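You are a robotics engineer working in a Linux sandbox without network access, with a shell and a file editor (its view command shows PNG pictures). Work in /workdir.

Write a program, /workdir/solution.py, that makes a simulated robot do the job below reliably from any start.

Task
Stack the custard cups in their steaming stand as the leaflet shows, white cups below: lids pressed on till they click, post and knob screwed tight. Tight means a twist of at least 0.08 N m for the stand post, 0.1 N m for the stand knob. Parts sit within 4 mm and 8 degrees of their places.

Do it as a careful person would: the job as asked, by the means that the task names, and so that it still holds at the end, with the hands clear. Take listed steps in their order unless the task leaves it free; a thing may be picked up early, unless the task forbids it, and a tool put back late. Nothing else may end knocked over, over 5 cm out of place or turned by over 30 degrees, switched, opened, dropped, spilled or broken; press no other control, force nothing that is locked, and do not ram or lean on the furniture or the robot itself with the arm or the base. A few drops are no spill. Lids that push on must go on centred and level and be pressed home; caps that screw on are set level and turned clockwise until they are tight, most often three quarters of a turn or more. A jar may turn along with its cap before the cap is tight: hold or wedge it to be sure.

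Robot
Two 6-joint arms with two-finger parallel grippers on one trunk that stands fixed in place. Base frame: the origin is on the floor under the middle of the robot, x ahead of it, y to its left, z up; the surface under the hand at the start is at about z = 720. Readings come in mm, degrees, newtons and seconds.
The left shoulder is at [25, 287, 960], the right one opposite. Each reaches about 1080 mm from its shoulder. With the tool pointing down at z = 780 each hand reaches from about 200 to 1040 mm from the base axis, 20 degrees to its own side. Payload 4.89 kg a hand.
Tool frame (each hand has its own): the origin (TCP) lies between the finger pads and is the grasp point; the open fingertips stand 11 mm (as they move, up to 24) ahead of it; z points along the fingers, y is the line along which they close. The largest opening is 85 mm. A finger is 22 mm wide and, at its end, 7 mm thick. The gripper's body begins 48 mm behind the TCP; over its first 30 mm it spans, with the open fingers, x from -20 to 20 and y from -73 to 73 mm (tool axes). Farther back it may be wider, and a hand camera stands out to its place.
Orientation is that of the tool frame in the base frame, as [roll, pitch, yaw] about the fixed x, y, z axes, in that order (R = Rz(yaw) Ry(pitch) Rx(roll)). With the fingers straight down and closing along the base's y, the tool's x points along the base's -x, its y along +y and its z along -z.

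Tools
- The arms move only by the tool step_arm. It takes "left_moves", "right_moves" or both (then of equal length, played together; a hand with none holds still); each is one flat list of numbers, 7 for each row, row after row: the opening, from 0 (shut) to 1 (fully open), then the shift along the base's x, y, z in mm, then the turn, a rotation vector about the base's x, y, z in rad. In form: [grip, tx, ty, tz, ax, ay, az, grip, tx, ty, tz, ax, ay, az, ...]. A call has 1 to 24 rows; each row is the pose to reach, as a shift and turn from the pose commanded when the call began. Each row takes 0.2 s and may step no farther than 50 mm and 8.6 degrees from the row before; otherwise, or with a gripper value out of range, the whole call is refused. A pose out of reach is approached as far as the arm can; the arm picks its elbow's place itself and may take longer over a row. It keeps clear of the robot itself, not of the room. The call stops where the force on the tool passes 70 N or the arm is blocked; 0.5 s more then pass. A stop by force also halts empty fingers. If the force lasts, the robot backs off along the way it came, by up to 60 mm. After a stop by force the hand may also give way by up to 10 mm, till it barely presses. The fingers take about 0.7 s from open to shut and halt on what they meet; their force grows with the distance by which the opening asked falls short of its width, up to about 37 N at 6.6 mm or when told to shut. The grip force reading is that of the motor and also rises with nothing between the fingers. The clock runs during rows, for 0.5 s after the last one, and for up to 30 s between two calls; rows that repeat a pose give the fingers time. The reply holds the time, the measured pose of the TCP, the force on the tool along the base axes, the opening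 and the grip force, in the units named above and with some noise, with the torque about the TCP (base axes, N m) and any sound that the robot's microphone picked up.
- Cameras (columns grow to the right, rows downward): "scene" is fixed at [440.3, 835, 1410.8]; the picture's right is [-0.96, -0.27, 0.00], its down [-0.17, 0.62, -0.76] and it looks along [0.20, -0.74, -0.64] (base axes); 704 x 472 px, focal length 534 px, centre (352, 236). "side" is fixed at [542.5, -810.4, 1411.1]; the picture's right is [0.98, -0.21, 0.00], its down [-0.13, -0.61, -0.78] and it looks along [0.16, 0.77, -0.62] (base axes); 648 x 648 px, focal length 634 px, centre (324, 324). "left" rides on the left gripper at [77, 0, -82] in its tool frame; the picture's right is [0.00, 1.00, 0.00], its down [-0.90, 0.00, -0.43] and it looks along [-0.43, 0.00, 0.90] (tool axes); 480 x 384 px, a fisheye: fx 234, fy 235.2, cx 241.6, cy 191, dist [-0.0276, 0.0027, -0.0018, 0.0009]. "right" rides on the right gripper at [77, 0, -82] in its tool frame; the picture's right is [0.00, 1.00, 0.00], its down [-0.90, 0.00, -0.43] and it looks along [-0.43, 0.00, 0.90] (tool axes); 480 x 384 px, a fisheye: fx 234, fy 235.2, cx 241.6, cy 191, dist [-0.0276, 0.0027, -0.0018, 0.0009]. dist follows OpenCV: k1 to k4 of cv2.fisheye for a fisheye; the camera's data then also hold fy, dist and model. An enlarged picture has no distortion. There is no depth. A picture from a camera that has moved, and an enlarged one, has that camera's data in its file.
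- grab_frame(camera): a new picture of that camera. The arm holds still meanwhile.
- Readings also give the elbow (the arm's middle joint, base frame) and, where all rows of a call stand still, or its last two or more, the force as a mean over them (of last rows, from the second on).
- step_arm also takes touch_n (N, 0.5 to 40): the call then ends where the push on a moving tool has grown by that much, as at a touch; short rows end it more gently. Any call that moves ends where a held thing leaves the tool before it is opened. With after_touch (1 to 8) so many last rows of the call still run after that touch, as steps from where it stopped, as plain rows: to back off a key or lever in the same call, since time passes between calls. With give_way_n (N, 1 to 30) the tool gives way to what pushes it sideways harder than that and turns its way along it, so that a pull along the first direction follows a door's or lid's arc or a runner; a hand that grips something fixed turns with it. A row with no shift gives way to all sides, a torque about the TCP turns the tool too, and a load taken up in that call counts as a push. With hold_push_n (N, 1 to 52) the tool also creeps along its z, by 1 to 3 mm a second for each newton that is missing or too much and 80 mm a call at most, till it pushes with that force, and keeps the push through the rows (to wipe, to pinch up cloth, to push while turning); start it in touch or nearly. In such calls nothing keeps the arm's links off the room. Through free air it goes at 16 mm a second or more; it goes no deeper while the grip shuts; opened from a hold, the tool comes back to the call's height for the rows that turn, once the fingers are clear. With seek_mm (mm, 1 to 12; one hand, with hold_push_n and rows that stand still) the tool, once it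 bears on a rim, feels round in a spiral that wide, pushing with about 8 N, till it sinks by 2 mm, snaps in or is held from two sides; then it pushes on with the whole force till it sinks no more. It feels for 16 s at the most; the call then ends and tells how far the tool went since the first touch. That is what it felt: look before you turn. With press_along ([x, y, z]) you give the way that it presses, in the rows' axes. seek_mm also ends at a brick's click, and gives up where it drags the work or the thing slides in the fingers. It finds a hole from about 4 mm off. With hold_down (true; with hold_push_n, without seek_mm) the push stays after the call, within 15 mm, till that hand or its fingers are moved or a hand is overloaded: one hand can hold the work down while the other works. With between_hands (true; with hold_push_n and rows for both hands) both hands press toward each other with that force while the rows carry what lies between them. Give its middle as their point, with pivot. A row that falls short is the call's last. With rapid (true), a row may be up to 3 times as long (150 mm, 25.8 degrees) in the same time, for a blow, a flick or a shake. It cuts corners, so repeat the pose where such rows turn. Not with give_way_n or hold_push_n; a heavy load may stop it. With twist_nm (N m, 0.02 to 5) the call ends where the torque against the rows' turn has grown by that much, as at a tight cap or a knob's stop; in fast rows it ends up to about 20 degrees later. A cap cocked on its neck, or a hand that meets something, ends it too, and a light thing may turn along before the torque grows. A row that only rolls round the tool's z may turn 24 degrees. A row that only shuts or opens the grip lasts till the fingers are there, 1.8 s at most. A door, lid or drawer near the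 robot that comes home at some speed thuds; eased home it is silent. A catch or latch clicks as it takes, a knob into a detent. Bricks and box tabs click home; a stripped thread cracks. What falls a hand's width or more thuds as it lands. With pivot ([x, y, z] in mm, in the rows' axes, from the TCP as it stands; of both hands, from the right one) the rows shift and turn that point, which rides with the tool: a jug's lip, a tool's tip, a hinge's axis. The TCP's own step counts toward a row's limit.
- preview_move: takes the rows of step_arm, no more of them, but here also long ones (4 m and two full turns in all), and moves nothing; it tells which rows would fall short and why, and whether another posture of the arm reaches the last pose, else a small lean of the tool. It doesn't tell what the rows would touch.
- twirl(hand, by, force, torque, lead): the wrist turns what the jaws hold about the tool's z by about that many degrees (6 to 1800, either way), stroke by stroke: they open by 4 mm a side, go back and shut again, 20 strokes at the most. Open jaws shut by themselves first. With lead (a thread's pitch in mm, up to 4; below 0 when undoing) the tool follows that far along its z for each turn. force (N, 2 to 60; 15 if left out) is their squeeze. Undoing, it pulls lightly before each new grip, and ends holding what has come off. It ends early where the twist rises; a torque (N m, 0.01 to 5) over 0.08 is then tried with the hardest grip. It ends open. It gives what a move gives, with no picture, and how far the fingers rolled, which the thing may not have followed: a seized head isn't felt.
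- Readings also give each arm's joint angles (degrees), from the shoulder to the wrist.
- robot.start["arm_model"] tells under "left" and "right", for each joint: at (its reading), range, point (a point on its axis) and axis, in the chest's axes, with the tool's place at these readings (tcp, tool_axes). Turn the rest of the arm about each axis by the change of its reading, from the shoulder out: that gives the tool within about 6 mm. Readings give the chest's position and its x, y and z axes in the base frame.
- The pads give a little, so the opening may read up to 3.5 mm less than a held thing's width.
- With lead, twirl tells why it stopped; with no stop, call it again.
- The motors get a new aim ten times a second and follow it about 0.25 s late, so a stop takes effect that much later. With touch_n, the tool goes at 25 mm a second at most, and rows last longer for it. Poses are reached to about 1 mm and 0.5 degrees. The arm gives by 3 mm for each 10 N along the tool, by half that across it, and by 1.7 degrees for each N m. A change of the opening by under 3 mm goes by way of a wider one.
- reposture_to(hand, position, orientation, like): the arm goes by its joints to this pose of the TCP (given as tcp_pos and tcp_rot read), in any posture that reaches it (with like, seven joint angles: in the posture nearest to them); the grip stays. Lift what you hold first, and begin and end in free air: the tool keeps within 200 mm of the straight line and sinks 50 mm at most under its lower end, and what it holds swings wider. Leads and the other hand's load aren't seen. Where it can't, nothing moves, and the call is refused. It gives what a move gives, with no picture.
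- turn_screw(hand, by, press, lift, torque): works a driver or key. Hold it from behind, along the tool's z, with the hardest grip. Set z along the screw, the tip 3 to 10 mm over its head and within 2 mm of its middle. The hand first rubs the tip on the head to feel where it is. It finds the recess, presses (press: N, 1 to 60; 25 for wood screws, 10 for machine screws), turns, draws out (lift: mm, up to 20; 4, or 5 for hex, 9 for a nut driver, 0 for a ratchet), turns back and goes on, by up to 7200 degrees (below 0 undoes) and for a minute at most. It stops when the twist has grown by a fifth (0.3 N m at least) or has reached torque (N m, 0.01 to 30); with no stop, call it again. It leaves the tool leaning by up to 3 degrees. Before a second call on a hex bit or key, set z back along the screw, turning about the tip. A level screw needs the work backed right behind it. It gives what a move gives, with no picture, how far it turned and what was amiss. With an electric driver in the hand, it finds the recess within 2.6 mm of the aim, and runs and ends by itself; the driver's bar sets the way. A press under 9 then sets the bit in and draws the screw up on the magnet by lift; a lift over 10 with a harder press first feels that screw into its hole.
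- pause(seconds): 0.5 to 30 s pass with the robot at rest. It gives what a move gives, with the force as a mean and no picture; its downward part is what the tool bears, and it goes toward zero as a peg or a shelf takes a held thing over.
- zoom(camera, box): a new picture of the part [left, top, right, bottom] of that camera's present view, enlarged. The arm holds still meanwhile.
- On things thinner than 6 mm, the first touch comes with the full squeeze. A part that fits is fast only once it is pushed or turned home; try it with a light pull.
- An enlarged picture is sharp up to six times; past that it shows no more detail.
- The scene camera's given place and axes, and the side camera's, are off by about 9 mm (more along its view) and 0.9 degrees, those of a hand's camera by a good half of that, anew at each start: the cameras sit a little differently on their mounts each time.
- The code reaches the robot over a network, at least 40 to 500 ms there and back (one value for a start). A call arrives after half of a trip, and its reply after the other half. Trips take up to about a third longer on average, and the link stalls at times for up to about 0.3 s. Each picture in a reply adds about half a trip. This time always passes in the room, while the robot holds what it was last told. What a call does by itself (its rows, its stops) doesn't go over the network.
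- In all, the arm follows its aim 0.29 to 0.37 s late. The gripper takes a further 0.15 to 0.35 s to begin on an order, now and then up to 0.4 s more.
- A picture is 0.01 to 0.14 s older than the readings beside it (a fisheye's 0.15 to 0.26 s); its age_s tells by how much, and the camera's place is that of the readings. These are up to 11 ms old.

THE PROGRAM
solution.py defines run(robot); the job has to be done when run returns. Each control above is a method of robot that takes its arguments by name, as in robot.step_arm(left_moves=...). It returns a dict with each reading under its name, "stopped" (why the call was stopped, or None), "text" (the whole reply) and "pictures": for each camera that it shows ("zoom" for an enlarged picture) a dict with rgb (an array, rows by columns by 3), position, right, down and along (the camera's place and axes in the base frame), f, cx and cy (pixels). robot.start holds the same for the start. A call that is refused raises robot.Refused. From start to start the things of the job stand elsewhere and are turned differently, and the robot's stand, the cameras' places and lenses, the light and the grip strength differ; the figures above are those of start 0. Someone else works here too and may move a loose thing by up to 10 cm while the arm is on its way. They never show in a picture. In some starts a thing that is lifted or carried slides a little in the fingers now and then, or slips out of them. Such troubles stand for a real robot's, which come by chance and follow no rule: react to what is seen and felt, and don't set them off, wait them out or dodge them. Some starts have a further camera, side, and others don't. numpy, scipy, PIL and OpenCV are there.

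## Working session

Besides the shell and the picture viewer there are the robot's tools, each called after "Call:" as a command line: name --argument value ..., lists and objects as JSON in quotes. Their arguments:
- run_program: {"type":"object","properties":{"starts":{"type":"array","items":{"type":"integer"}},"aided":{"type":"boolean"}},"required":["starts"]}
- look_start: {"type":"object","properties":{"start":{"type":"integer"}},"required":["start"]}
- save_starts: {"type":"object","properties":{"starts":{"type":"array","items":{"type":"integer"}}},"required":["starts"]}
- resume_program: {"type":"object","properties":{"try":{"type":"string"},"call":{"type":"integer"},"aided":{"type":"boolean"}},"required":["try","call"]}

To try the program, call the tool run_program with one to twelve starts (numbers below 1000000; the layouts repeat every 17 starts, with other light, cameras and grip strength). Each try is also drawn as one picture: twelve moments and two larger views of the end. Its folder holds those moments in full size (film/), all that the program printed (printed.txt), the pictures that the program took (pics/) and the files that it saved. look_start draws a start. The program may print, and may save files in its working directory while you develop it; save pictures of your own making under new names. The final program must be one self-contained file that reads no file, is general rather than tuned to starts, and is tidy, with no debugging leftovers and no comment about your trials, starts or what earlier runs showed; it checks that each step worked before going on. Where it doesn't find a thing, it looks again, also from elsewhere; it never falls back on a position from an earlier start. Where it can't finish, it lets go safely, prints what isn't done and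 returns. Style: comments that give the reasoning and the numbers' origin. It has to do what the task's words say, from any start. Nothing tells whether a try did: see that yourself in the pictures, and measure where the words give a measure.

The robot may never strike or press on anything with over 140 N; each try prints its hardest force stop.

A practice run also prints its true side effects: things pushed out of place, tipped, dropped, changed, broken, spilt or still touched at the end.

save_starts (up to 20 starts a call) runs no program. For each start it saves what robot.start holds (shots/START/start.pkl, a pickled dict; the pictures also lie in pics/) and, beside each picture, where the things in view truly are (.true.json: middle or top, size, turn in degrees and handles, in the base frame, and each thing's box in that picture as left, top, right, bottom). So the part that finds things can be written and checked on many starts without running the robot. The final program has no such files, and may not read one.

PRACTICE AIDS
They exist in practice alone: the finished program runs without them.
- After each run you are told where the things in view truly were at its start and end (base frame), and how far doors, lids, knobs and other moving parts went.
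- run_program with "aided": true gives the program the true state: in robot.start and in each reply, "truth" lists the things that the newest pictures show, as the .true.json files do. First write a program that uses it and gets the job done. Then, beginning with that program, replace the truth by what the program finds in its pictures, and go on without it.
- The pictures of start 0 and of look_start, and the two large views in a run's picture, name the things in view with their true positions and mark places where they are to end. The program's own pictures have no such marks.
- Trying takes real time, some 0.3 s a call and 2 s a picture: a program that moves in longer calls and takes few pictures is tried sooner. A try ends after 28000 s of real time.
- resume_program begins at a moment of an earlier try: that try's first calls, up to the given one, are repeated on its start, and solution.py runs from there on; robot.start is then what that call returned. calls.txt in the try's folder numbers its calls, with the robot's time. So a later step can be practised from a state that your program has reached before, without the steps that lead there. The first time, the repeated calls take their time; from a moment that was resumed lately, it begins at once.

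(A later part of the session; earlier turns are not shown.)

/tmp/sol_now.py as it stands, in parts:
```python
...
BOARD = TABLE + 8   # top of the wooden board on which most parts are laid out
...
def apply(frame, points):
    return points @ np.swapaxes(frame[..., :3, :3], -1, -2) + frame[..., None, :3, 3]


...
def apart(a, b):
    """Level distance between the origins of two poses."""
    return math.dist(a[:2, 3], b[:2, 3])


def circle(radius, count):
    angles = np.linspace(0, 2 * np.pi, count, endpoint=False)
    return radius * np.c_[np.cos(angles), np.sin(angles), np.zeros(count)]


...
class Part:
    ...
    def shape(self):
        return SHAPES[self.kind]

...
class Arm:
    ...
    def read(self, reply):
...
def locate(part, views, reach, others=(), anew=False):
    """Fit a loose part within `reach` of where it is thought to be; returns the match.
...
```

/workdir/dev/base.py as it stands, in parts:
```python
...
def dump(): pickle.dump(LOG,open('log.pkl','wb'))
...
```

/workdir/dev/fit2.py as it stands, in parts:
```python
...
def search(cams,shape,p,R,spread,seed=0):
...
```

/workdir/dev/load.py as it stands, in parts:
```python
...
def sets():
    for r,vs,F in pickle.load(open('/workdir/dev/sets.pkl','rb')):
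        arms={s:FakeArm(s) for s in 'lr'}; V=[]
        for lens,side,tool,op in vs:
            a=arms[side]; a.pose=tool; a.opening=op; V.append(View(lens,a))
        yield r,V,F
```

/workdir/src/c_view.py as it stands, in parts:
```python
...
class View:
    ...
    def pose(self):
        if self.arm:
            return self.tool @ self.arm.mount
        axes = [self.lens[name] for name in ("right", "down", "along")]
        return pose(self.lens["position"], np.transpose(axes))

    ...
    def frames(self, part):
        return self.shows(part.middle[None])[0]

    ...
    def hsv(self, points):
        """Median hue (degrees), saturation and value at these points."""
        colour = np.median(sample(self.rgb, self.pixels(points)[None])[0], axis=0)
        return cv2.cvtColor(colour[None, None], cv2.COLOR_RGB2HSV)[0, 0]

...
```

```bash
cd /workdir; cat /tmp/e_generic.py; cat dev/trace.py dev/load.py dev/mock.py dev/build.sh; cat dev/t_nov.py
```

```text
# ------------------------------------------------------------- finding parts

CELL = 3.0      # mm per cell of the table maps
CELLS = np.stack(np.meshgrid(np.arange(170, 1170, CELL), np.arange(-700, 836, CELL)), -1)
BLOCK = 28      # within this many cells a part shows much the same outline
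KIT = {"tier": ["", ""], "foot": ["pierced"], "cover": [""], "lid": ["yellow", "teal"] * 3,
       "cup": ["white", "brown"] * 3, "post": [""], "knob": [""]}


def rests(kind, tumbled):
    """The ways in which a part is laid out or, after a tumble, may have come to rest."""
    if kind == "tier":
        return list(turn(Z, np.arange(0, 120, 20)))
    # The knob is top-heavy, and may have toppled by itself.
    if kind == "knob" or tumbled and kind in ("cup", "post"):
        headings = np.arange(0, 360, 6 if kind == "post" else 30)
        return [np.eye(3), turn(Y, 180), *turn(Z, headings) @ turn(Y, 86)]
    return [np.eye(3)]


def resting(kind, spot, rotation, ground=BOARD):
    """A part that is turned this way and rests with its middle over the spot."""
    part = Part(kind, pose(rotation=rotation))
    part.pose = shifted(part.pose, (*(spot[:2] - part.middle[:2]), ground - part.bottom))
    return part


def matches(view, part, shifts):
    """How well the part's outline lies along the picture's edges after each of these shifts."""
    points, tangents = outline(part, view.eye)
    shown = view.unhidden(points, [part])
    points, tangents = points[shown], tangents[shown]
    pixels = view.pixels(points)
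    along = np.radians(bearing(view.pixels(points + 0.1 * tangents) - pixels))
    edges = sample(view.edges, view.pixels(points + shifts[:, None]), cv2.BORDER_CONSTANT)
    return -np.einsum("spc,pc->s", edges, np.c_[np.cos(2 * along), np.sin(2 * along)]) / len(points)


def likeness(view, kind, turns):
    """For each cell, the best match of a part resting there; NaN where it is not in view."""
    result = np.full(CELLS.shape[:2], np.nan)
    for row, column in product(*(range(0, size, BLOCK) for size in result.shape)):
        block = np.s_[row:row + BLOCK, column:column + BLOCK]
        spots = CELLS[block].reshape(-1, 2)
        middle = spots.mean(0)
        shifts = np.c_[spots - middle, np.zeros(len(spots))]
        shown = view.shows(resting(kind, middle, turns[0]).middle + shifts, border=15)
        if shown.any():
            best = np.max([matches(view, resting(kind, middle, rotation), shifts)
                           for rotation in turns], axis=0)
            result[block] = np.where(shown, best, np.nan).reshape(result[block].shape)
    return result


def likely_spots(views, kind, turns):
    """Places on the table that look like this kind of part, the best first."""
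    maps = np.array([likeness(view, kind, turns) for view in views])
    # The views disagree by a cell or two; a place that several show counts for more.
    total = maximum_filter(np.nan_to_num(maps), (1, 3, 3)).sum(0)
    score = cv2.GaussianBlur(total / (0.3 + np.isfinite(maps).sum(0)), (0, 0), 0.8)
    peaks = (score == maximum_filter(score, 13)) & (score > 0.03)
    likely_spots.scores = -np.sort(-score[peaks])
    return CELLS[peaks][np.argsort(-score[peaks])]


# ================= development tracing (not part of the final program)
import pickle, time, traceback, os
cv2.setNumThreads(1)
np.set_printoptions(precision=1, suppress=True, linewidth=200)
_T = open('trace.txt', 'w'); _N = [0, 0.0]; _JOB = [None]
def _log(*a): print(f'{_N[0]:4d} {_N[1]:6.1f}', *a, file=_T, flush=True)
class _Spy:
    def __init__(s, robot): s._r = robot; s.start = robot.start; s.Refused = robot.Refused
    def __getattr__(s, name):
        f = getattr(s._r, name)
        def call(**k):
            r = f(**k); _N[0] += 1; _N[1] = r.get('clock', _N[1])
            if name == 'zoom': return r
            side = 'left' if 'left_moves' in k else 'right' if 'right_moves' in k else k.get('hand', 'left')
            rows = k.get(side + '_moves'); opt = {a: b for a, b in k.items() if 'moves' not in a and a != 'press_along'}
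            extra = {a: b for a, b in r.items() if a not in ('text', 'pictures', 'clock', 'stopped', 'truth', 'chest position', 'chest axes') and not a.startswith(('left_', 'right_', 'left j', 'right j'))}
            _log('   ', name, side[0], f'{len(rows)//7}r g{rows[-7]*85:.0f}' if rows else '', opt or '', np.array(r[side + '_tcp_pos']), 'F', np.array(r.get(side + '_mean force', r[side + '_ft_force'])), 'T', r[side + '_wrist_torque'], 'o', r[side + '_opening'], r[side + '_gripper_force'], (r['stopped'] or '').replace('the force on the tool changed by as much as was asked', 'TOUCH').split('; the commanded')[0], extra or '')
            if 'click' in r['text'] or 'sound' in r['text']: _log('     TEXT', ' | '.join(l for l in r['text'].split('\n') if not l.startswith(('left', 'right', 'chest', 'clock')))[:500])
            return r
        return call
def _short(x):
    if isinstance(x, Part): return f'{x.name}@{x.pose[:3,3]}t{tilt(x.pose):.1f}y{bearing(x.pose[:3,0]):.1f}q{x.quality:.2f}'
    if isinstance(x, Arm): return x.side
    if isinstance(x, Plan): return f'plan({x.arm.side},{x.lean},{x.spin},{x.cost:.1f})'
    if isinstance(x, np.ndarray): return str(x[:3, 3]) if x.shape == (4, 4) else str(x)
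    if isinstance(x, (list, tuple)): return '[' + ','.join(map(_short, x)) + ']'
    if isinstance(x, float): return f'{x:.2f}'
    return str(x)
def _wrap(name):
    f = getattr(Job, name)
    def g(self, *a, **k):
        _log('>', name, *map(_short, a)); r = f(self, *a, **k)
        if name in ('survey', 'chart'): _log('<', name, _short(self.table.parts))
        elif name == 'calibrate': _log('<', name, (a[0].mount - MOUNT)[:3, 3])
        elif r is not None: _log('<', name, _short(r))
        if name in ('stack_next', 'screw', 'draw_foot_near'): _save(self)
        return r
    setattr(Job, name, g)
def _save(job):
    pickle.dump(dict(stack=[(p.kind, p.pose, p.finish) for p in job.stack], loose=[(p.kind, p.pose, p.finish) for p in job.table.loose], level=job.table.level,
                     mounts=[a.mount for a in job.arms], busy=job.busy and job.busy.side, fast=[job.stack.index(p) for p in job.fast if p in job.stack], extra=getattr(job, '_extra', None)), open(f'state_{_N[0]:04d}.pkl', 'wb'))
for _n in [n for n, f in vars(Job).items() if callable(f) and n not in ('__init__', 'travel', 'next_place', 'work', 'sweep', 'press', 'release', 'park', 'proceed', 'rise', 'carry', 'top_tier')]: _wrap(_n)
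_fit0 = fit; _LAST = {}
def fit(parts, views, spread, frame=None, others=(), scales=(1, 0.35, 0.12)):
    before = parts[0].pose; q = _fit0(parts, views, spread, frame, others, scales)
    v = views[-1] if views else None
    if v is not None and getattr(v, 'n', None):
        _log('      fit', len(parts), len(views), _short(parts[0]), 'd', parts[0].pose[:3, 3] - before[:3, 3]) if scales != FINE or max(spread) < 5 else None
        if scales != FINE or max(spread) < 5:
            im = v.lens['rgb'][:, :, ::-1].copy()
            for u in v.pixels(shown_outline(parts, v, others)[0]): cv2.circle(im, (int(u[0] * 16), int(u[1] * 16)), 14, (255, 0, 255), -1, cv2.LINE_AA, 4)
            cv2.imwrite(f'v{v.n:04d}.jpg', im)
    return q
_look0 = Arm.look
def _look(self, parts, margin):
    v = _look0(self, parts, margin); v.n = _N[0]
    pickle.dump(dict(side=self.side, lens={k: x for k, x in v.lens.items() if k != 'rgb'}, tool=v.tool, opening=v.opening, mount=self.mount, parts=[(p.kind, p.pose) for p in parts],
                     others=[(p.kind, p.pose) for p in _JOB[0].table.parts if p not in parts]), open(f'v{v.n:04d}.pkl', 'wb'))
    return v
Arm.look = _look
_init0 = Job.__init__
def _init(self, robot): _JOB[0] = self; _init0(self, robot)
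Job.__init__ = _init
_run0 = run
def run(robot):
    try: _run0(_Spy(robot))
    except BaseException as e:
        _log(traceback.format_exc()); print('FAILED', _N, repr(e)[:200])
    print('stacked', len(_JOB[0].stack), 'cpu', round(time.process_time()))
import sys,os,glob,pickle,json,time,types
os.environ["OPENBLAS_NUM_THREADS"]="1"
import numpy as np, cv2; cv2.setNumThreads(1)
np.set_printoptions(precision=2,suppress=True,linewidth=200)
src=''.join(open(f).read() for f in sorted(glob.glob('/workdir/src/[a-z]_*.py')))
open('/tmp/sol_now.py','w').write(src)
exec(compile(src,'/tmp/sol_now.py','exec'),globals())
class FakeArm:
    def __init__(s,side): s.side=side; s.mount=MOUNT
def loadrun(r):
    L=pickle.load(open(f'/workdir/runs/{r}/log.pkl','rb')); arms={s:FakeArm(s) for s in ('left','right')}; out=[]
    for l in L:
        a=arms[l['side']]; a.pose=l['tool']; a.opening=l['opening']; v=View(l['pic'],a); v.tag=l['tag']; out.append(v)
    return arms,out
def truth(n):
    T={}
    n=n%17; best=None
    for f in glob.glob(f'/workdir/shots/{n}/pics/*.true.json'):
        for t in json.load(open(f))['things']: T[(t['name'],tuple(t['centre']))]=t
    return list(T.values())
def draw(view,parts,others=(),k=2,col=(255,0,255)):
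    im=cv2.resize(view.lens['rgb'][:,:,::-1],None,fx=k,fy=k,interpolation=cv2.INTER_CUBIC)
    for p in parts:
        P,_=shown_outline([p],view,others)
        for u in view.pixels(P): cv2.circle(im,(int((u[0]*k+(k-1)/2)*16),int((u[1]*k+(k-1)/2)*16)),16,col,-1,cv2.LINE_AA,4)
    return im
RUNS=['006_start6','007_start2']+[f'008_start{n}' for n in (4,7,9,12,13,17,20,27,31,33)]
def runviews(r):
    """n -> View (with .parts,.others as they were thought to be when the picture was taken)"""
    d=f'/workdir/runs/{r}'; calls=[l.split() for l in open(d+'/calls.txt') if l[0].isdigit()]
    z=[int(c[0]) for c in calls if c[-1]=='zoom']; pics=sorted(glob.glob(d+'/pics/*_zoom.png'),key=lambda f:int(f.split('/')[-1].split('_')[0])); out={}
    for n,f in zip(z,pics):
        if not os.path.exists(f'{d}/v{n:04d}.pkl'): continue
        s=pickle.load(open(f'{d}/v{n:04d}.pkl','rb')); a=FakeArm(s.get('side','?')); a.pose=s['tool']; a.opening=s['opening']; a.mount=s['mount']
        class Lazy(dict):
            def __missing__(self,k):
                if k=='rgb': self[k]=cv2.imread(self['file'])[:,:,::-1].copy(); return self[k]
                raise KeyError(k)
        v=View(Lazy(s['lens'],file=f),a); v.n=n; v.run=r
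        v.parts=[Part(p[0],p[1]) for p in s['parts']]; v.others=[Part(p[0],p[1]) for p in s['others']]; v.calibrated=not np.allclose(a.mount,MOUNT)
        out[n]=v
    return out
def zooms(r):
    d=f'/workdir/runs/{r}'; calls=[l.split() for l in open(d+'/calls.txt') if l[0].isdigit()]
    z=[int(c[0]) for c in calls if c[-1]=='zoom']; pics=sorted(glob.glob(d+'/pics/*_zoom.png'),key=lambda f:int(f.split('/')[-1].split('_')[0])); return dict(zip(z,pics))
def surveys(r):
    """list of (views, result line) for each survey in a traced run; cameras uncalibrated (nominal mount)"""
    Zs=zooms(r); out=[]; side={}; pos={}; start=None; arms={s:FakeArm(s) for s in 'lr'}
    for l in open(f'/workdir/runs/{r}/trace.txt'):
        w=l.split()
        if len(w)<4 or not w[0].isdigit(): continue
        if w[2]=='step_arm': side[int(w[0])+1]=w[3]; pos[int(w[0])+1]=[float(x) for x in l.split('[')[1].split(']')[0].split()]
        if w[2:4]==['>','survey']: start=int(w[0])
        if w[2:4]==['<','survey']:
            vs=[]
            for n in Zs:
                if start<n<=int(w[0]):
                    j=json.load(open(Zs[n][:-4]+'.json')); j['rgb']=cv2.imread(Zs[n])[:,:,::-1].copy()
                    a=arms[side[n]]; a.pose=pointing(pos[n],lean=10); a.opening=85; v=View(j,a); v.n=n; vs.append(v)
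            out.append((vs,l))
    return out
def sets():
    for r,vs,F in pickle.load(open('/workdir/dev/sets.pkl','rb')):
        arms={s:FakeArm(s) for s in 'lr'}; V=[]
        for lens,side,tool,op in vs:
            a=arms[side]; a.pose=tool; a.opening=op; V.append(View(lens,a))
        yield r,V,F
# kinematic mock: tests flow and planning, not vision or physics
exec(open('/workdir/dev/load.py').read())
import traceback
LAY=pickle.load(open('/workdir/dev/layouts.pkl','rb'))
class Refused(Exception): pass
class Mock:
    Refused=Refused
    def __init__(s,n):
        s.start=pickle.load(open(f'/workdir/shots/{n}/start.pkl','rb')); s.state={k:v for k,v in s.start.items()}; s.t=0; s.calls=0; s.pics=0; s.notes=[]
    def reply(s,stopped=None,text=''): s.calls+=1; return dict(s.state,stopped=stopped,text=text)
    def step_arm(s,**k):
        side='left' if 'left_moves' in k else 'right'; arm=[a for a in s.job.arms if a.side==side][0]
        rows=np.array(k[side+'_moves']).reshape(-1,7); assert len(rows)<=24 and 0<=rows[:,0].min() and rows[:,0].max()<=1
        P0=arm.pose; last=P0
        for r in rows:
            P=pose(P0[:3,3]+r[1:4],Rotation.from_rotvec(r[4:]).as_matrix()@P0[:3,:3]); d=math.dist(P[:3,3],last[:3,3])
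            assert d<=50 and np.degrees(Rotation.from_matrix(P[:3,:3]@last[:3,:3].T).magnitude())<8.6
            sp,roll,_=arm.posture(P)
            if (sp<0 or abs(roll)>174) and s.calls>2: s.notes.append(f'reach{len(s.job.stack)}:{sp:.0f},{roll:.0f}')
            s.t+=max(.2,d/25 if 'touch_n' in k else 0); last=P
        s.t+=0.8; stopped=None; o=rows[-1,0]*85
        if 'touch_n' in k and arm.load: last=shifted(last,Z*3); stopped='as was asked'
        for p in s.job.table.parts:
            if math.dist((p.pose@(0,0,p.shape.grip,1))[:3],last[:3,3])<25 and abs(o-p.shape.width+8)<3 or p is arm.load and o<p.shape.width: o=p.shape.width
        s.state.update({side+'_tcp_pos':last[:3,3],side+'_tcp_rot':Rotation.from_matrix(last[:3,:3]).as_euler('xyz',degrees=True),side+'_opening':o})
        return s.reply(stopped,'click' if k.get('hold_push_n',0)>15 else '')
    def zoom(s,camera,box): s.pics+=1; return dict(s.reply(),pictures={'zoom':s.start['pictures'][camera]})
    def twirl(s,**k): s.t+=85; return s.reply('the twist rose')
def fit(*a,**k): return 0.4
def locate(*a,**k): return 0.4
def hand_eye(*a): return 0.2
def ground_part(*a): pass
def find_parts(views,known):
    if views[0].arm is None: return [Part(*p) for p in LAY[N]]
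    return [p for p in WORLD if p not in known]
_ci=Job.close_in
def ci(self,part,plan): LOG.append(f"{part.name[:1]}{part.kind[:2]}:{plan.arm.side[0]}{plan.lean}/{plan.cost:.0f}"); return _ci(self,part,plan)
Job.close_in=ci
for N in (map(int,sys.argv[1:]) if sys.argv[1:] else sorted(LAY)):
    if N not in LAY: continue
    WORLD=[Part(*p) for p in LAY[N]]; LOG=[]; r=Mock(N); r.job=Job(r); t0=time.time()
    try: r.job.work()
    except Exception: print(traceback.format_exc()[-400:])
    print(N,'stack',len(r.job.stack),'t',round(r.t),'calls',r.calls,'pics',r.pics,'cpu',round(time.time()-t0),' '.join(LOG),sorted(set(r.notes))[:6],flush=True)
#!/bin/bash
cd /workdir; cat src/[a-z]_*.py "$@" > solution.py; python -m pyflakes solution.py 2>/dev/null; python -c "import ast;ast.parse(open('solution.py').read())"; wc -l solution.py
exec(open('/workdir/dev/load.py').read())
import re
def parse(l): return [Part(m[1],pose([float(x) for x in m[2].split()]),m[0].strip()) for m in re.findall(r'(\w+ |)(\w+)@\[([^\]]*)\]',l)]
def nov(view,before,parts):
    new,old=abs(edge_map(view,BOARD+15)),abs(edge_map(before,BOARD+15))
    pts=np.dstack([CELLS[::4,::4]+1.5*CELL,np.full(CELLS[::4,::4].shape[:2],BOARD+15.)]); P=pts.reshape(-1,3)
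    G=P+(P-view.eye)*(15/(view.eye[2]-P[:,2:]))
    free=(view.shows(G,parts)&before.shows(P)).reshape(pts.shape[:2]); free=minimum_filter(free,3).repeat(4,0).repeat(4,1)
    return (new-maximum_filter(old,5)).clip(0)*free,free
ims=[]
for r,i,lost in [('012_start38',1,(731,133)),('012_start37',1,(733,153)),('012_start45',1,(859,-272)),('012_start40',2,None),('011_start1',1,None),('011_start5',1,None),('011_start17',1,None),('012_start47',2,None)]:
    S=surveys(r); B=S[0][0][:4]; V=S[i][0][:4]; P=parse(S[i][1]); P0=parse(S[0][1])
    foot=[p for p in P if p.kind=='foot'][0]
    stack=[p for p in P if apart(p.pose,foot.pose)<80]
    moved=[p for p in P if p not in stack and min(apart(p.pose,q.pose) for q in P0 if q.kind==p.kind)>12]
    known=[p for p in P if p not in moved]
    tot=0;cnt=0.5
    for v in V:
        b=min(B,key=lambda b:math.dist(b.eye,v.eye)); n,f=nov(v,b,known); tot=tot+n; cnt=cnt+f
    sc=cv2.GaussianBlur(tot/cnt,(0,0),14/CELL); pk=(sc==maximum_filter(sc,31))&(sc>0.004); o=np.argsort(-sc[pk])[:4]
    print(r,'offset',round(math.dist(b.eye,v.eye)),[(p.name,p.pose[:2,3].round()) for p in moved],[(c.astype(int).tolist(),round(float(s),3)) for c,s in zip(CELLS[pk][o],sc[pk][o])])
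    ims.append(np.uint8((tot/cnt*600).clip(0,255))[50:700,100:])
cv2.imwrite('/tmp/m.png',np.vstack([np.hstack(ims[:4]),np.hstack(ims[4:])]))
```

```bash
cd /workdir; ls runs | tr '\n' ' '; echo; grep -h -B7 -A2 -E "left the|leaves|slipped|thud" runs/01[12]_*/trace.txt | grep -v "fit " | cut -c1-230 | head -90
```

```text
002_start0 003_start0 004_start0 005_start0 005_start17 006_start1 006_start10 006_start12 006_start13 006_start17 006_start2 006_start3 006_start4 006_start5 006_start6 006_start7 006_start9 007_start2 008_start12 008_start13 008_start17 008_start20 008_start27 008_start31 008_start33 008_start4 008_start7 008_start9 009_start1 010_start1 011_start1 011_start17 011_start5 012_start34 012_start37 012_start38 012_start40 012_start41 012_start42 012_start44 012_start45 012_start47 012_start49 013_start6 
 125  366.9     step_arm l 3r g68 {'touch_n': 4} [789.4 214.3 773.1] F [ 0.1  0.4 -0.4] T [0.03, -0.01, 0.03] o 67.9 0.0  
 125  366.9 < close_in True
 125  366.9 > grip left white cup@[789.6 213.  728. ]t0.0y0.1q0.32
 126  369.6     step_arm l 4r g44  [789.5 214.1 773.3] F [ 0.2 -0.1  0.1] T [0.01, 0.0, 0.03] o 51.1 33.9  
 127  371.4     step_arm l 5r g44  [789.2 213.  803.3] F [-1.  -0.6 -0.2] T [-0.02, 0.01, -0.01] o 51.1 34.0  
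 127  371.4 < take left
 128  374.4     step_arm l 12r g44  [787.  212.7 957.9] F [ 1.  -0.5 -0.3] T [0.02, -0.02, 0.01] o 44.6 0.0 stopped in row 9 (left hand): the held thing left the tool {'stopped in row 9 (left hand)': 'the held thing left the tool;
 128  374.4 > free_hand
 129  376.2     step_arm l 3r g55  [787.2 212.8 957.9] F [ 0.2 -0.1 -0.1] T [-0.02, -0.01, -0.01] o 54.5 0.0  
--
 357  811.9     step_arm r 3r g53 {'touch_n': 4} [987.7 -84.4 756.6] F [0.1 0.1 0.3] T [0.02, 0.01, -0.01] o 53.3 0.2  
 357  811.9 < close_in True
 357  811.9 > grip right knob@[992.8 -79.5 717.8]t3.4y6.3q0.19
 358  813.9     step_arm r 4r g29  [987.6 -84.3 756.5] F [ 0.1 -0.1 -0. ] T [0.02, 0.0, 0.02] o 35.6 17.1  
 359  815.6     step_arm r 5r g29  [986.9 -84.8 786.4] F [ 0.  -0.5  0.5] T [0.01, -0.01, 0.0] o 35.6 17.6  
 359  815.6 < take right
 360  820.6     step_arm r 13r g29  [ 952.   -47.2 1000.2] F [ 0.4  0.  -0.1] T [0.02, 0.03, 0.07] o 28.4 0.1 stopped in row 13 (right hand): the held thing left the tool {'heard': 'thud', 'stopped in row 13 (right hand)': 'the he
 360  820.6 > free_hand
 361  822.4     step_arm r 3r g38  [ 951.9  -47.2 1001. ] F [ 0.1 -0.2 -0.1] T [-0.04, 0.03, 0.0] o 38.7 0.1  
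--
 372  913.6     step_arm l 3r g46 {'touch_n': 4} [621.  413.7 755.5] F [-0.3 -1.  -0.9] T [-0.01, -0.02, -0.01] o 46.4 0.0  
 372  913.6 < close_in True
 372  913.6 > grip left cover@[621.5 413.5 728. ]t0.0y0.0q0.34
 373  915.9     step_arm l 4r g22  [621.2 413.7 755.8] F [ 0.  -0.2  0.1] T [-0.07, -0.18, 0.0] o 29.9 41.9  
 374  917.8     step_arm l 5r g22  [621.2 413.9 786.5] F [ 0.3 -0.4 -1.2] T [0.0, 0.0, -0.01] o 29.9 41.8  
 374  917.8 < take left
 375  921.0     step_arm l 21r g22  [620.2 414.4 906.2] F [-0.4  0.3  0.2] T [-0.01, -0.02, -0.01] o 22.0 0.0 stopped in row 7 (left hand): the held thing left the tool {'stopped in row 7 (left hand)': 'the held thing left the too
 375  921.0 > free_hand
 376  922.7     step_arm l 3r g32  [620.6 414.3 905.4] F [ 0.2 -0.   0.2] T [-0.02, -0.03, -0.01] o 32.0 0.0  
--
 247  632.6     step_arm l 3r g68 {'touch_n': 4} [ 666.2 -281.   774.3] F [-0.4 -0.6  0.3] T [0.02, 0.01, 0.0] o 68.0 0.1  
 247  632.6 < close_in True
 247  632.6 > grip left brown cup@[ 668.1 -283.   728. ]t0.0y0.0q0.36
 248  634.8     step_arm l 4r g44  [ 666.  -281.   774.5] F [-0.3  0.   0.3] T [-0.01, 0.01, 0.0] o 51.8 28.4  
 249  637.1     step_arm l 5r g44  [ 666.8 -281.   803.6] F [ 0.  -0.8 -0.7] T [0.01, 0.01, 0.0] o 44.4 0.1 stopped in row 5 (left hand): the held thing left the tool {'stopped in row 5 (left hand)': 'the held thing left the tool;
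 249  637.1 > free_hand
 250  638.9     step_arm l 3r g54  [ 666.8 -281.   803.6] F [-0.1 -0.1 -0.2] T [0.01, -0.01, -0.01] o 54.5 0.0  
```

```bash
cd /workdir; cat runs/01[12]_*/trace.txt | grep -E "step_arm|twirl" | sed -E 's/.* o [0-9.]+ [0-9.]+ ?//' | sed -E 's/[0-9.-]+/N/g' | sort | uniq -c | sort -rn | cut -c1-330 | head -30; cat dev/t_knob.py
```

```text
   2930  
    102 stopped in row N (left hand): TOUCH {'stopped in row N (left hand)': "the force on the tool changed by as much as was asked; the commanded pose now lies on the row's line, as far along as the tool got"}
     54 stopped in row N (right hand): TOUCH {'stopped in row N (right hand)': "the force on the tool changed by as much as was asked; the commanded pose now lies on the row's line, as far along as the tool got"}
     40 stopped in row N (left hand): the force on the tool changed by as much as was asked; the commanded pose now lies on the row's line, as far along as the tool got {'stopped in row N (left hand)': "the force on the tool changed by as much as was asked; the commanded pose now lies on the row's line, as far along as the tool 
     33 stopped in row N (left hand): TOUCH {'heard': 'snap', 'stopped in row N (left hand)': "the force on the tool changed by as much as was asked; the commanded pose now lies on the row's line, as far along as the tool got"}
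     17  {'fingers rolled': N, 'strokes': N}
     15 the twist at the wrist rose to the torque asked for {'fingers rolled': N, 'strokes': N}
      8 stopped in row N (right hand): TOUCH {'heard': 'snap', 'stopped in row N (right hand)': "the force on the tool changed by as much as was asked; the commanded pose now lies on the row's line, as far along as the tool got"}
      8  {'right hand out of reach, approached as far as the arm can': 'row N (row N: the arm would meet the other arm; short by N mm and N degrees)'}
      5 stopped in row N (right hand): the force on the tool changed by as much as was asked; the commanded pose now lies on the row's line, as far along as the tool got {'stopped in row N (right hand)': "the force on the tool changed by as much as was asked; the commanded pose now lies on the row's line, as far along as the too
      5  {'heard': 'snap'}
      4  {'left hand out of reach, approached as far as the arm can': 'row N (row N: joint N at its end (N is at the shoulder); short by N mm and N degrees)'}
      3 stopped in row N (left hand): the held thing left the tool {'stopped in row N (left hand)': 'the held thing left the tool; the commanded pose is now the measured one'}
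      2 the jaws are shut, and hold nothing {'fingers rolled': N, 'strokes': N}
      2 stopped in row N (left hand): it sank and bears again, or is held from two sides; the commanded pose is now the measured one {'the left tool went since the first touch': [N, N, N], 'stopped in row N (left hand)': 'it sank and bears again, or is held from two sides; the commanded pose is now the measured one'}
      2 stopped in row N (left hand): it sank and bears again, or is held from two sides {'the left tool went since the first touch': [N, N, N], 'stopped in row N (left hand)': 'it sank and bears again, or is held from two sides; the commanded pose is now the measured one'}
      2  {'the left tool went since the first touch': [N, N, N]}
      1 stopped in row N (right hand): the held thing left the tool {'heard': 'thud', 'stopped in row N (right hand)': 'the held thing left the tool; the commanded pose is now the measured one'}
      1 stopped in row N (right hand): it sank and bears again, or is held from two sides; the commanded pose is now the measured one {'the right tool went since the first touch': [N, N, N], 'stopped in row N (right hand)': 'it sank and bears again, or is held from two sides; the commanded pose is now the measured one'}
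      1 stopped in row N (right hand): it sank and bears again, or is held from two sides {'the right tool went since the first touch': [N, N, N], 'stopped in row N (right hand)': 'it sank and bears again, or is held from two sides; the commanded pose is now the measured one'}
      1     stopped = selfNread(selfNrobotNstep_arm(
exec(open('/workdir/dev/load.py').read())
from multiprocessing import Pool
def find(v):
    p=v.parts[0]; others=v.others if p.pose[2,3]>800 else []
    turns=[p.pose[:3,:3]]
    if p.pose[2,3]<780: turns+=[np.eye(3),*turn(circle(1,4),np.array(20)),*turn(Z,np.arange(0,360,30))@turn(Y,90)]
    best=None
    for R in turns:
        for s in (0,15,30):
            R2=R@turn(Z,s); t=Part('knob',pose(p.middle-R2[:,2]*14.5,R2))
            fit([t],[v],(8,8,8,16,16,8),pose(t.middle,R2),others,scales=FINE)
            if best is None or t.quality>best.quality: best=t
    fit([best],[v],(3,3,3,6,6,6),pose(best.middle,best.pose[:3,:3]),others)
    return best
def job(a):
    v=runviews(a[0])[a[1]]; t=time.time(); p=find(v)
    im=draw(v,[p],v.others if p.pose[2,3]>800 else [],1); cv2.putText(im,f'{a[0][9:]}:{a[1]} q{p.quality:.2f} t{tilt(p.pose):.0f} b{p.bottom:.1f}',(3,24),0,0.8,(0,0,255),2)
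    return a,p.pose,p.quality,cv2.resize(im,(260,260),interpolation=cv2.INTER_AREA),time.time()-t
if __name__=='__main__':
    A=[]
    for r in sorted(glob.glob('runs/012_*')):
        r=r.split('/')[1]; A+=[(r,n) for n,v in runviews(r).items() if len(v.parts)==1 and v.parts[0].kind=='knob']
    R=Pool(os.cpu_count()).map(job,A)
    pickle.dump([(a,P,q) for a,P,q,_,_ in R],open('/tmp/knobs.pkl','wb'))
    print(np.mean([r[2] for r in R]),np.mean([r[4] for r in R]))
    for a,P,q,_,_ in R: print(a[0][9:],a[1],P[:3,3],round(tilt(P),1),round(Part('knob',P).bottom,1),round(q,2))
    ims=[r[3] for r in R][::2][:36]
    while len(ims)%6: ims.append(ims[0]*0)
    cv2.imwrite('/tmp/m.png',np.vstack([np.hstack(ims[i:i+6]) for i in range(0,len(ims),6)]))
```

```bash
cd /workdir; cat > /tmp/chk.py <<'E'
import glob,re,numpy as np,collections
D=collections.defaultdict(list)
for f in sorted(glob.glob('runs/01[12]_*/trace.txt')):
    L=open(f).read().split('\n')
    for i,l in enumerate(L):
        if '> check' in l:
            for m in L[i+1:i+3]:
                if ' fit ' in m:
                    k=re.search(r'(\w+)@\[([^\]]*)\]t([\d.]+)y\S+q([\d.-]+) d \[([^\]]*)\]',m)
                    d=np.array(k[5].split(),float); D[k[1]].append((float(k[4]),float(k[3]),np.hypot(*d[:2]),d[2])); break
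for k,v in D.items():
    v=np.array(v); print(k,len(v),'q',np.percentile(v[:,0],[0,10,50,100]).round(2),'tilt',np.percentile(v[:,1],[50,90,100]).round(1),'xy',np.percentile(v[:,2],[50,90,100]).round(1),'z',np.percentile(v[:,3],[0,10,50,90,100]).round(1))
E
python /tmp/chk.py; cat dev/t_find.py; cat dev/mk_sets.py; ls start0/pics; ls shots | tr '\n' ' '
```

```text
post 23 q [0.32 0.36 0.42 0.48] tilt [0.2 0.4 0.9] xy [0.8 1.1 1.4] z [-0.7 -0.5  0.8  2.5  2.9]
tier 20 q [0.2  0.26 0.34 0.37] tilt [0.4 0.8 1. ] xy [0.1 0.3 0.6] z [-0.3 -0.2  0.   1.6  1.8]
cup 50 q [0.29 0.32 0.36 0.41] tilt [1.2 2.1 3.9] xy [1.2 2.3 3.2] z [-1.6 -1.1 -0.2  0.5  1.9]
lid 46 q [0.41 0.43 0.46 0.49] tilt [0.4 0.9 1.4] xy [0.9 1.7 2.6] z [0.4 0.7 1.2 1.6 2. ]
cover 7 q [0.35 0.37 0.39 0.43] tilt [1.  1.2 1.2] xy [0.4 1.1 1.1] z [-1.3 -1.1 -0.4  0.   0.1]
knob 5 q [0.22 0.22 0.24 0.27] tilt [ 5.8 12.6 12.9] xy [1.8 5.5 6.1] z [-4.1 -3.3 -0.1  3.   3.8]
exec(open('/workdir/dev/load.py').read())
NM={'stand foot':'foot','cup tier':'tier','vanilla custard cup':'cup','chocolate custard cup':'cup','drip cover':'cover','stand post':'post','cup lid':'lid'}
for r in RUNS[int(sys.argv[1])::2]:
    arms,V=loadrun(r); V=[v for v in V if v.tag=='survey'][:4]; n=int(r.split('start')[1]); t0=time.time()
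    F=find_parts(V,[]); T=truth(n); err=[]
    for t in T:
        err.append(min([math.dist(p.middle,t['centre']) for p in F if p.kind==NM[t['name']]],default=99))
    print(r,len(F),'worst',round(max(err),1),'minq',round(min(p.quality for p in F),2),[(p.middle.round(),round(p.quality,2)) for p in F if p.kind=='knob'],round(time.time()-t0))
    pickle.dump([(p.kind,p.pose,p.finish) for p in F],open(f'/tmp/f_{r}.pkl','wb'))
exec(open('/workdir/dev/load.py').read())
import re
NM={'stand foot':'foot','cup tier':'tier','vanilla custard cup':'white cup','chocolate custard cup':'brown cup','drip cover':'cover','stand post':'post','cup lid':'lid'}
S=[]
def pack(vs): return [(v.lens,v.arm.side[0],v.tool,v.opening) for v in vs]
for r in RUNS:
    arms,V=loadrun(r); V=[v for v in V if v.tag=='survey'][:4]
    F=[Part(*f) for f in pickle.load(open(f'/tmp/f_{r}.pkl','rb'))]; S.append((r,pack(V),[(p.kind,p.middle,p.finish) for p in F]))
for r in ['011_start1','011_start5','011_start17']+[os.path.basename(x) for x in sorted(glob.glob('runs/01[2-9]*')) if os.path.exists(x+'/trace.txt')]:
    vs,l=surveys(r)[0]
    F=[(m[1],np.array([float(x) for x in m[2].split()])+(0,0,SHAPES[m[1]].height/2),m[0].strip()) for m in re.findall(r'(\w+ |)(\w+)@\[([^\]]*)\]',l)]
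    S.append((r,pack(vs[:4]),F))
pickle.dump(S,open('/workdir/dev/sets.pkl','wb')); print([(s[0],len(s[2])) for s in S])
000_left.json
000_left.png
000_right.json
000_right.png
000_scene.json
000_scene.png
000_side.json
000_side.png
0 1 10 11 12 13 14 15 16 2 3 4 5 6 7 8 9 
```

View /workdir/start0/pics/000_side.png

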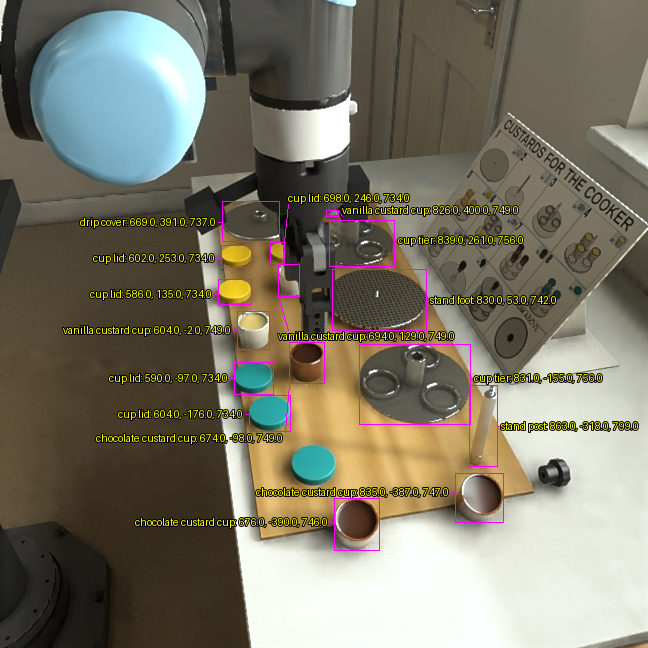

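```bash
cd /workdir; cat > dev/t_col.py <<'E'
exec(open('/workdir/dev/load.py').read())
from multiprocessing import Pool
S=list(sets())
def job(i):
    r,V,F=S[i]; out=[]
    for kind,mid,fin in F:
        if kind not in('cup','lid'): continue
        q={}
        for k in('cup','lid'):
            p=Part(k,pose((*mid[:2],BOARD))); sh=[v for v in V if v.frames(p)]
            if not sh: break
            arm=min(sh,key=lambda v:apart(v.pose,p.pose)).arm
            q[k]=locate(p,[v for v in sh if v.arm is arm],8)
            if k==kind:
                pts=apply(p.pose,circle(10,12)+(0,0,min(p.shape.height,35))); hsv=np.median([v.hsv(pts) for v in sh],axis=0)
        else: out.append((r,kind,fin,hsv,q))
    return out
R=sum(Pool(2).map(job,range(len(S))),[])
pickle.dump(R,open('/tmp/col.pkl','wb'))
for key in sorted({(k,f) for _,k,f,_,_ in R}):
    A=np.array([[*h,q['cup'],q['lid']] for _,k,f,h,q in R if (k,f)==key]); print(key,len(A))
    for n,c in zip(('hue','sat','val','qcup','qlid'),A.T): print('   ',n,np.percentile(c,[0,3,10,50,90,97,100]).round(2))
E
mkdir -p /tmp/keep && cp src/*.py /tmp/keep/; time python dev/t_col.py
```

```text
('cup', 'brown') 75
    hue [  9.94  13.63  15.78  19.62  21.9   25.64 183.83]
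    sat [0.04 0.06 0.14 0.56 0.68 0.7  0.72]
    val [0.19 0.2  0.21 0.29 0.56 0.64 0.8 ]
    qcup [0.26 0.31 0.33 0.35 0.41 0.42 0.45]
    qlid [0.14 0.16 0.2  0.23 0.3  0.34 0.35]
('cup', 'white') 75
    hue [41.01 41.5  43.07 45.65 53.31 59.05 59.9 ]
    sat [0.22 0.24 0.35 0.45 0.49 0.52 0.53]
    val [0.65 0.66 0.71 0.88 0.99 1.   1.  ]
    qcup [0.3  0.31 0.32 0.35 0.38 0.38 0.41]
    qlid [0.17 0.19 0.21 0.26 0.38 0.41 0.41]
('lid', 'teal') 75
    hue [173.41 173.95 175.21 178.54 181.68 182.31 182.98]
    sat [0.43 0.53 0.6  0.68 0.79 0.8  0.81]
    val [0.34 0.42 0.45 0.56 0.7  0.73 0.77]
    qcup [0.13 0.15 0.17 0.23 0.38 0.4  0.41]
    qlid [0.36 0.4  0.41 0.42 0.45 0.47 0.48]
('lid', 'yellow') 75
    hue [43.87 44.11 45.52 46.83 51.6  53.93 55.27]
    sat [0.59 0.68 0.73 0.8  0.85 0.88 0.91]
    val [0.65 0.69 0.74 0.86 0.99 1.   1.  ]
    qcup [0.15 0.16 0.19 0.32 0.39 0.41 0.42]
    qlid [0.39 0.41 0.42 0.45 0.48 0.49 0.5 ]
real	0m35.102s
user	0m59.970s
sys	0m3.444s
```

```bash
cd /workdir; python - <<'E'
import pickle,numpy as np
R=pickle.load(open('/tmp/col.pkl','rb'))
for f in('white','yellow'):
    A=np.array([h for _,k,ff,h,q in R if ff==f])
    for lo,hi in((0,.85),(.85,.95),(.95,.99),(.99,1.1)):
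        B=A[(A[:,2]>=lo)&(A[:,2]<hi)]; print(f,lo,hi,len(B),np.sort(B[:,1]).round(2)[[0,1,len(B)//2,-2,-1]])
print([(r,h.round(2)) for r,k,ff,h,q in R if ff=='brown' and h[1]<.2])
E
```

```text
white 0 0.85 30 [0.4  0.41 0.46 0.52 0.53]
white 0.85 0.95 24 [0.35 0.37 0.43 0.48 0.52]
white 0.95 0.99 13 [0.22 0.23 0.46 0.49 0.5 ]
white 0.99 1.1 8 [0.24 0.28 0.4  0.43 0.45]
yellow 0 0.85 35 [0.76 0.76 0.81 0.89 0.91]
yellow 0.85 0.95 23 [0.68 0.7  0.8  0.82 0.87]
yellow 0.95 0.99 10 [0.59 0.69 0.81 0.84 0.85]
yellow 0.99 1.1 7 [0.66 0.71 0.76 0.8  0.88]
[('006_start6', array([26.21,  0.07,  0.6 ], dtype=float32)), ('007_start2', array([13.34,  0.04,  0.8 ], dtype=float32)), ('008_start7', array([9.94, 0.06, 0.5 ], dtype=float32)), ('008_start7', array([15.95,  0.06,  0.49], dtype=float32)), ('008_start9', array([11.85,  0.06,  0.46], dtype=float32)), ('008_start13', array([1.7172e+02, 1.4000e-01, 5.1000e-01], dtype=float32)), ('011_start5', array([23.29,  0.17,  0.65], dtype=float32)), ('011_start5', array([23.47,  0.17,  0.65], dtype=float32)), ('012_start40', array([1.8383e+02, 1.3000e-01, 6.1000e-01], dtype=float32)), ('012_start41', array([14.8 ,  0.12,  0.58], dtype=float32)), ('012_start41', array([14.96,  0.13,  0.53], dtype=float32)), ('012_start42', array([14.64,  0.19,  0.44], dtype=float32)), ('012_start47', array([16.4 ,  0.19,  0.46], dtype=float32))]
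```

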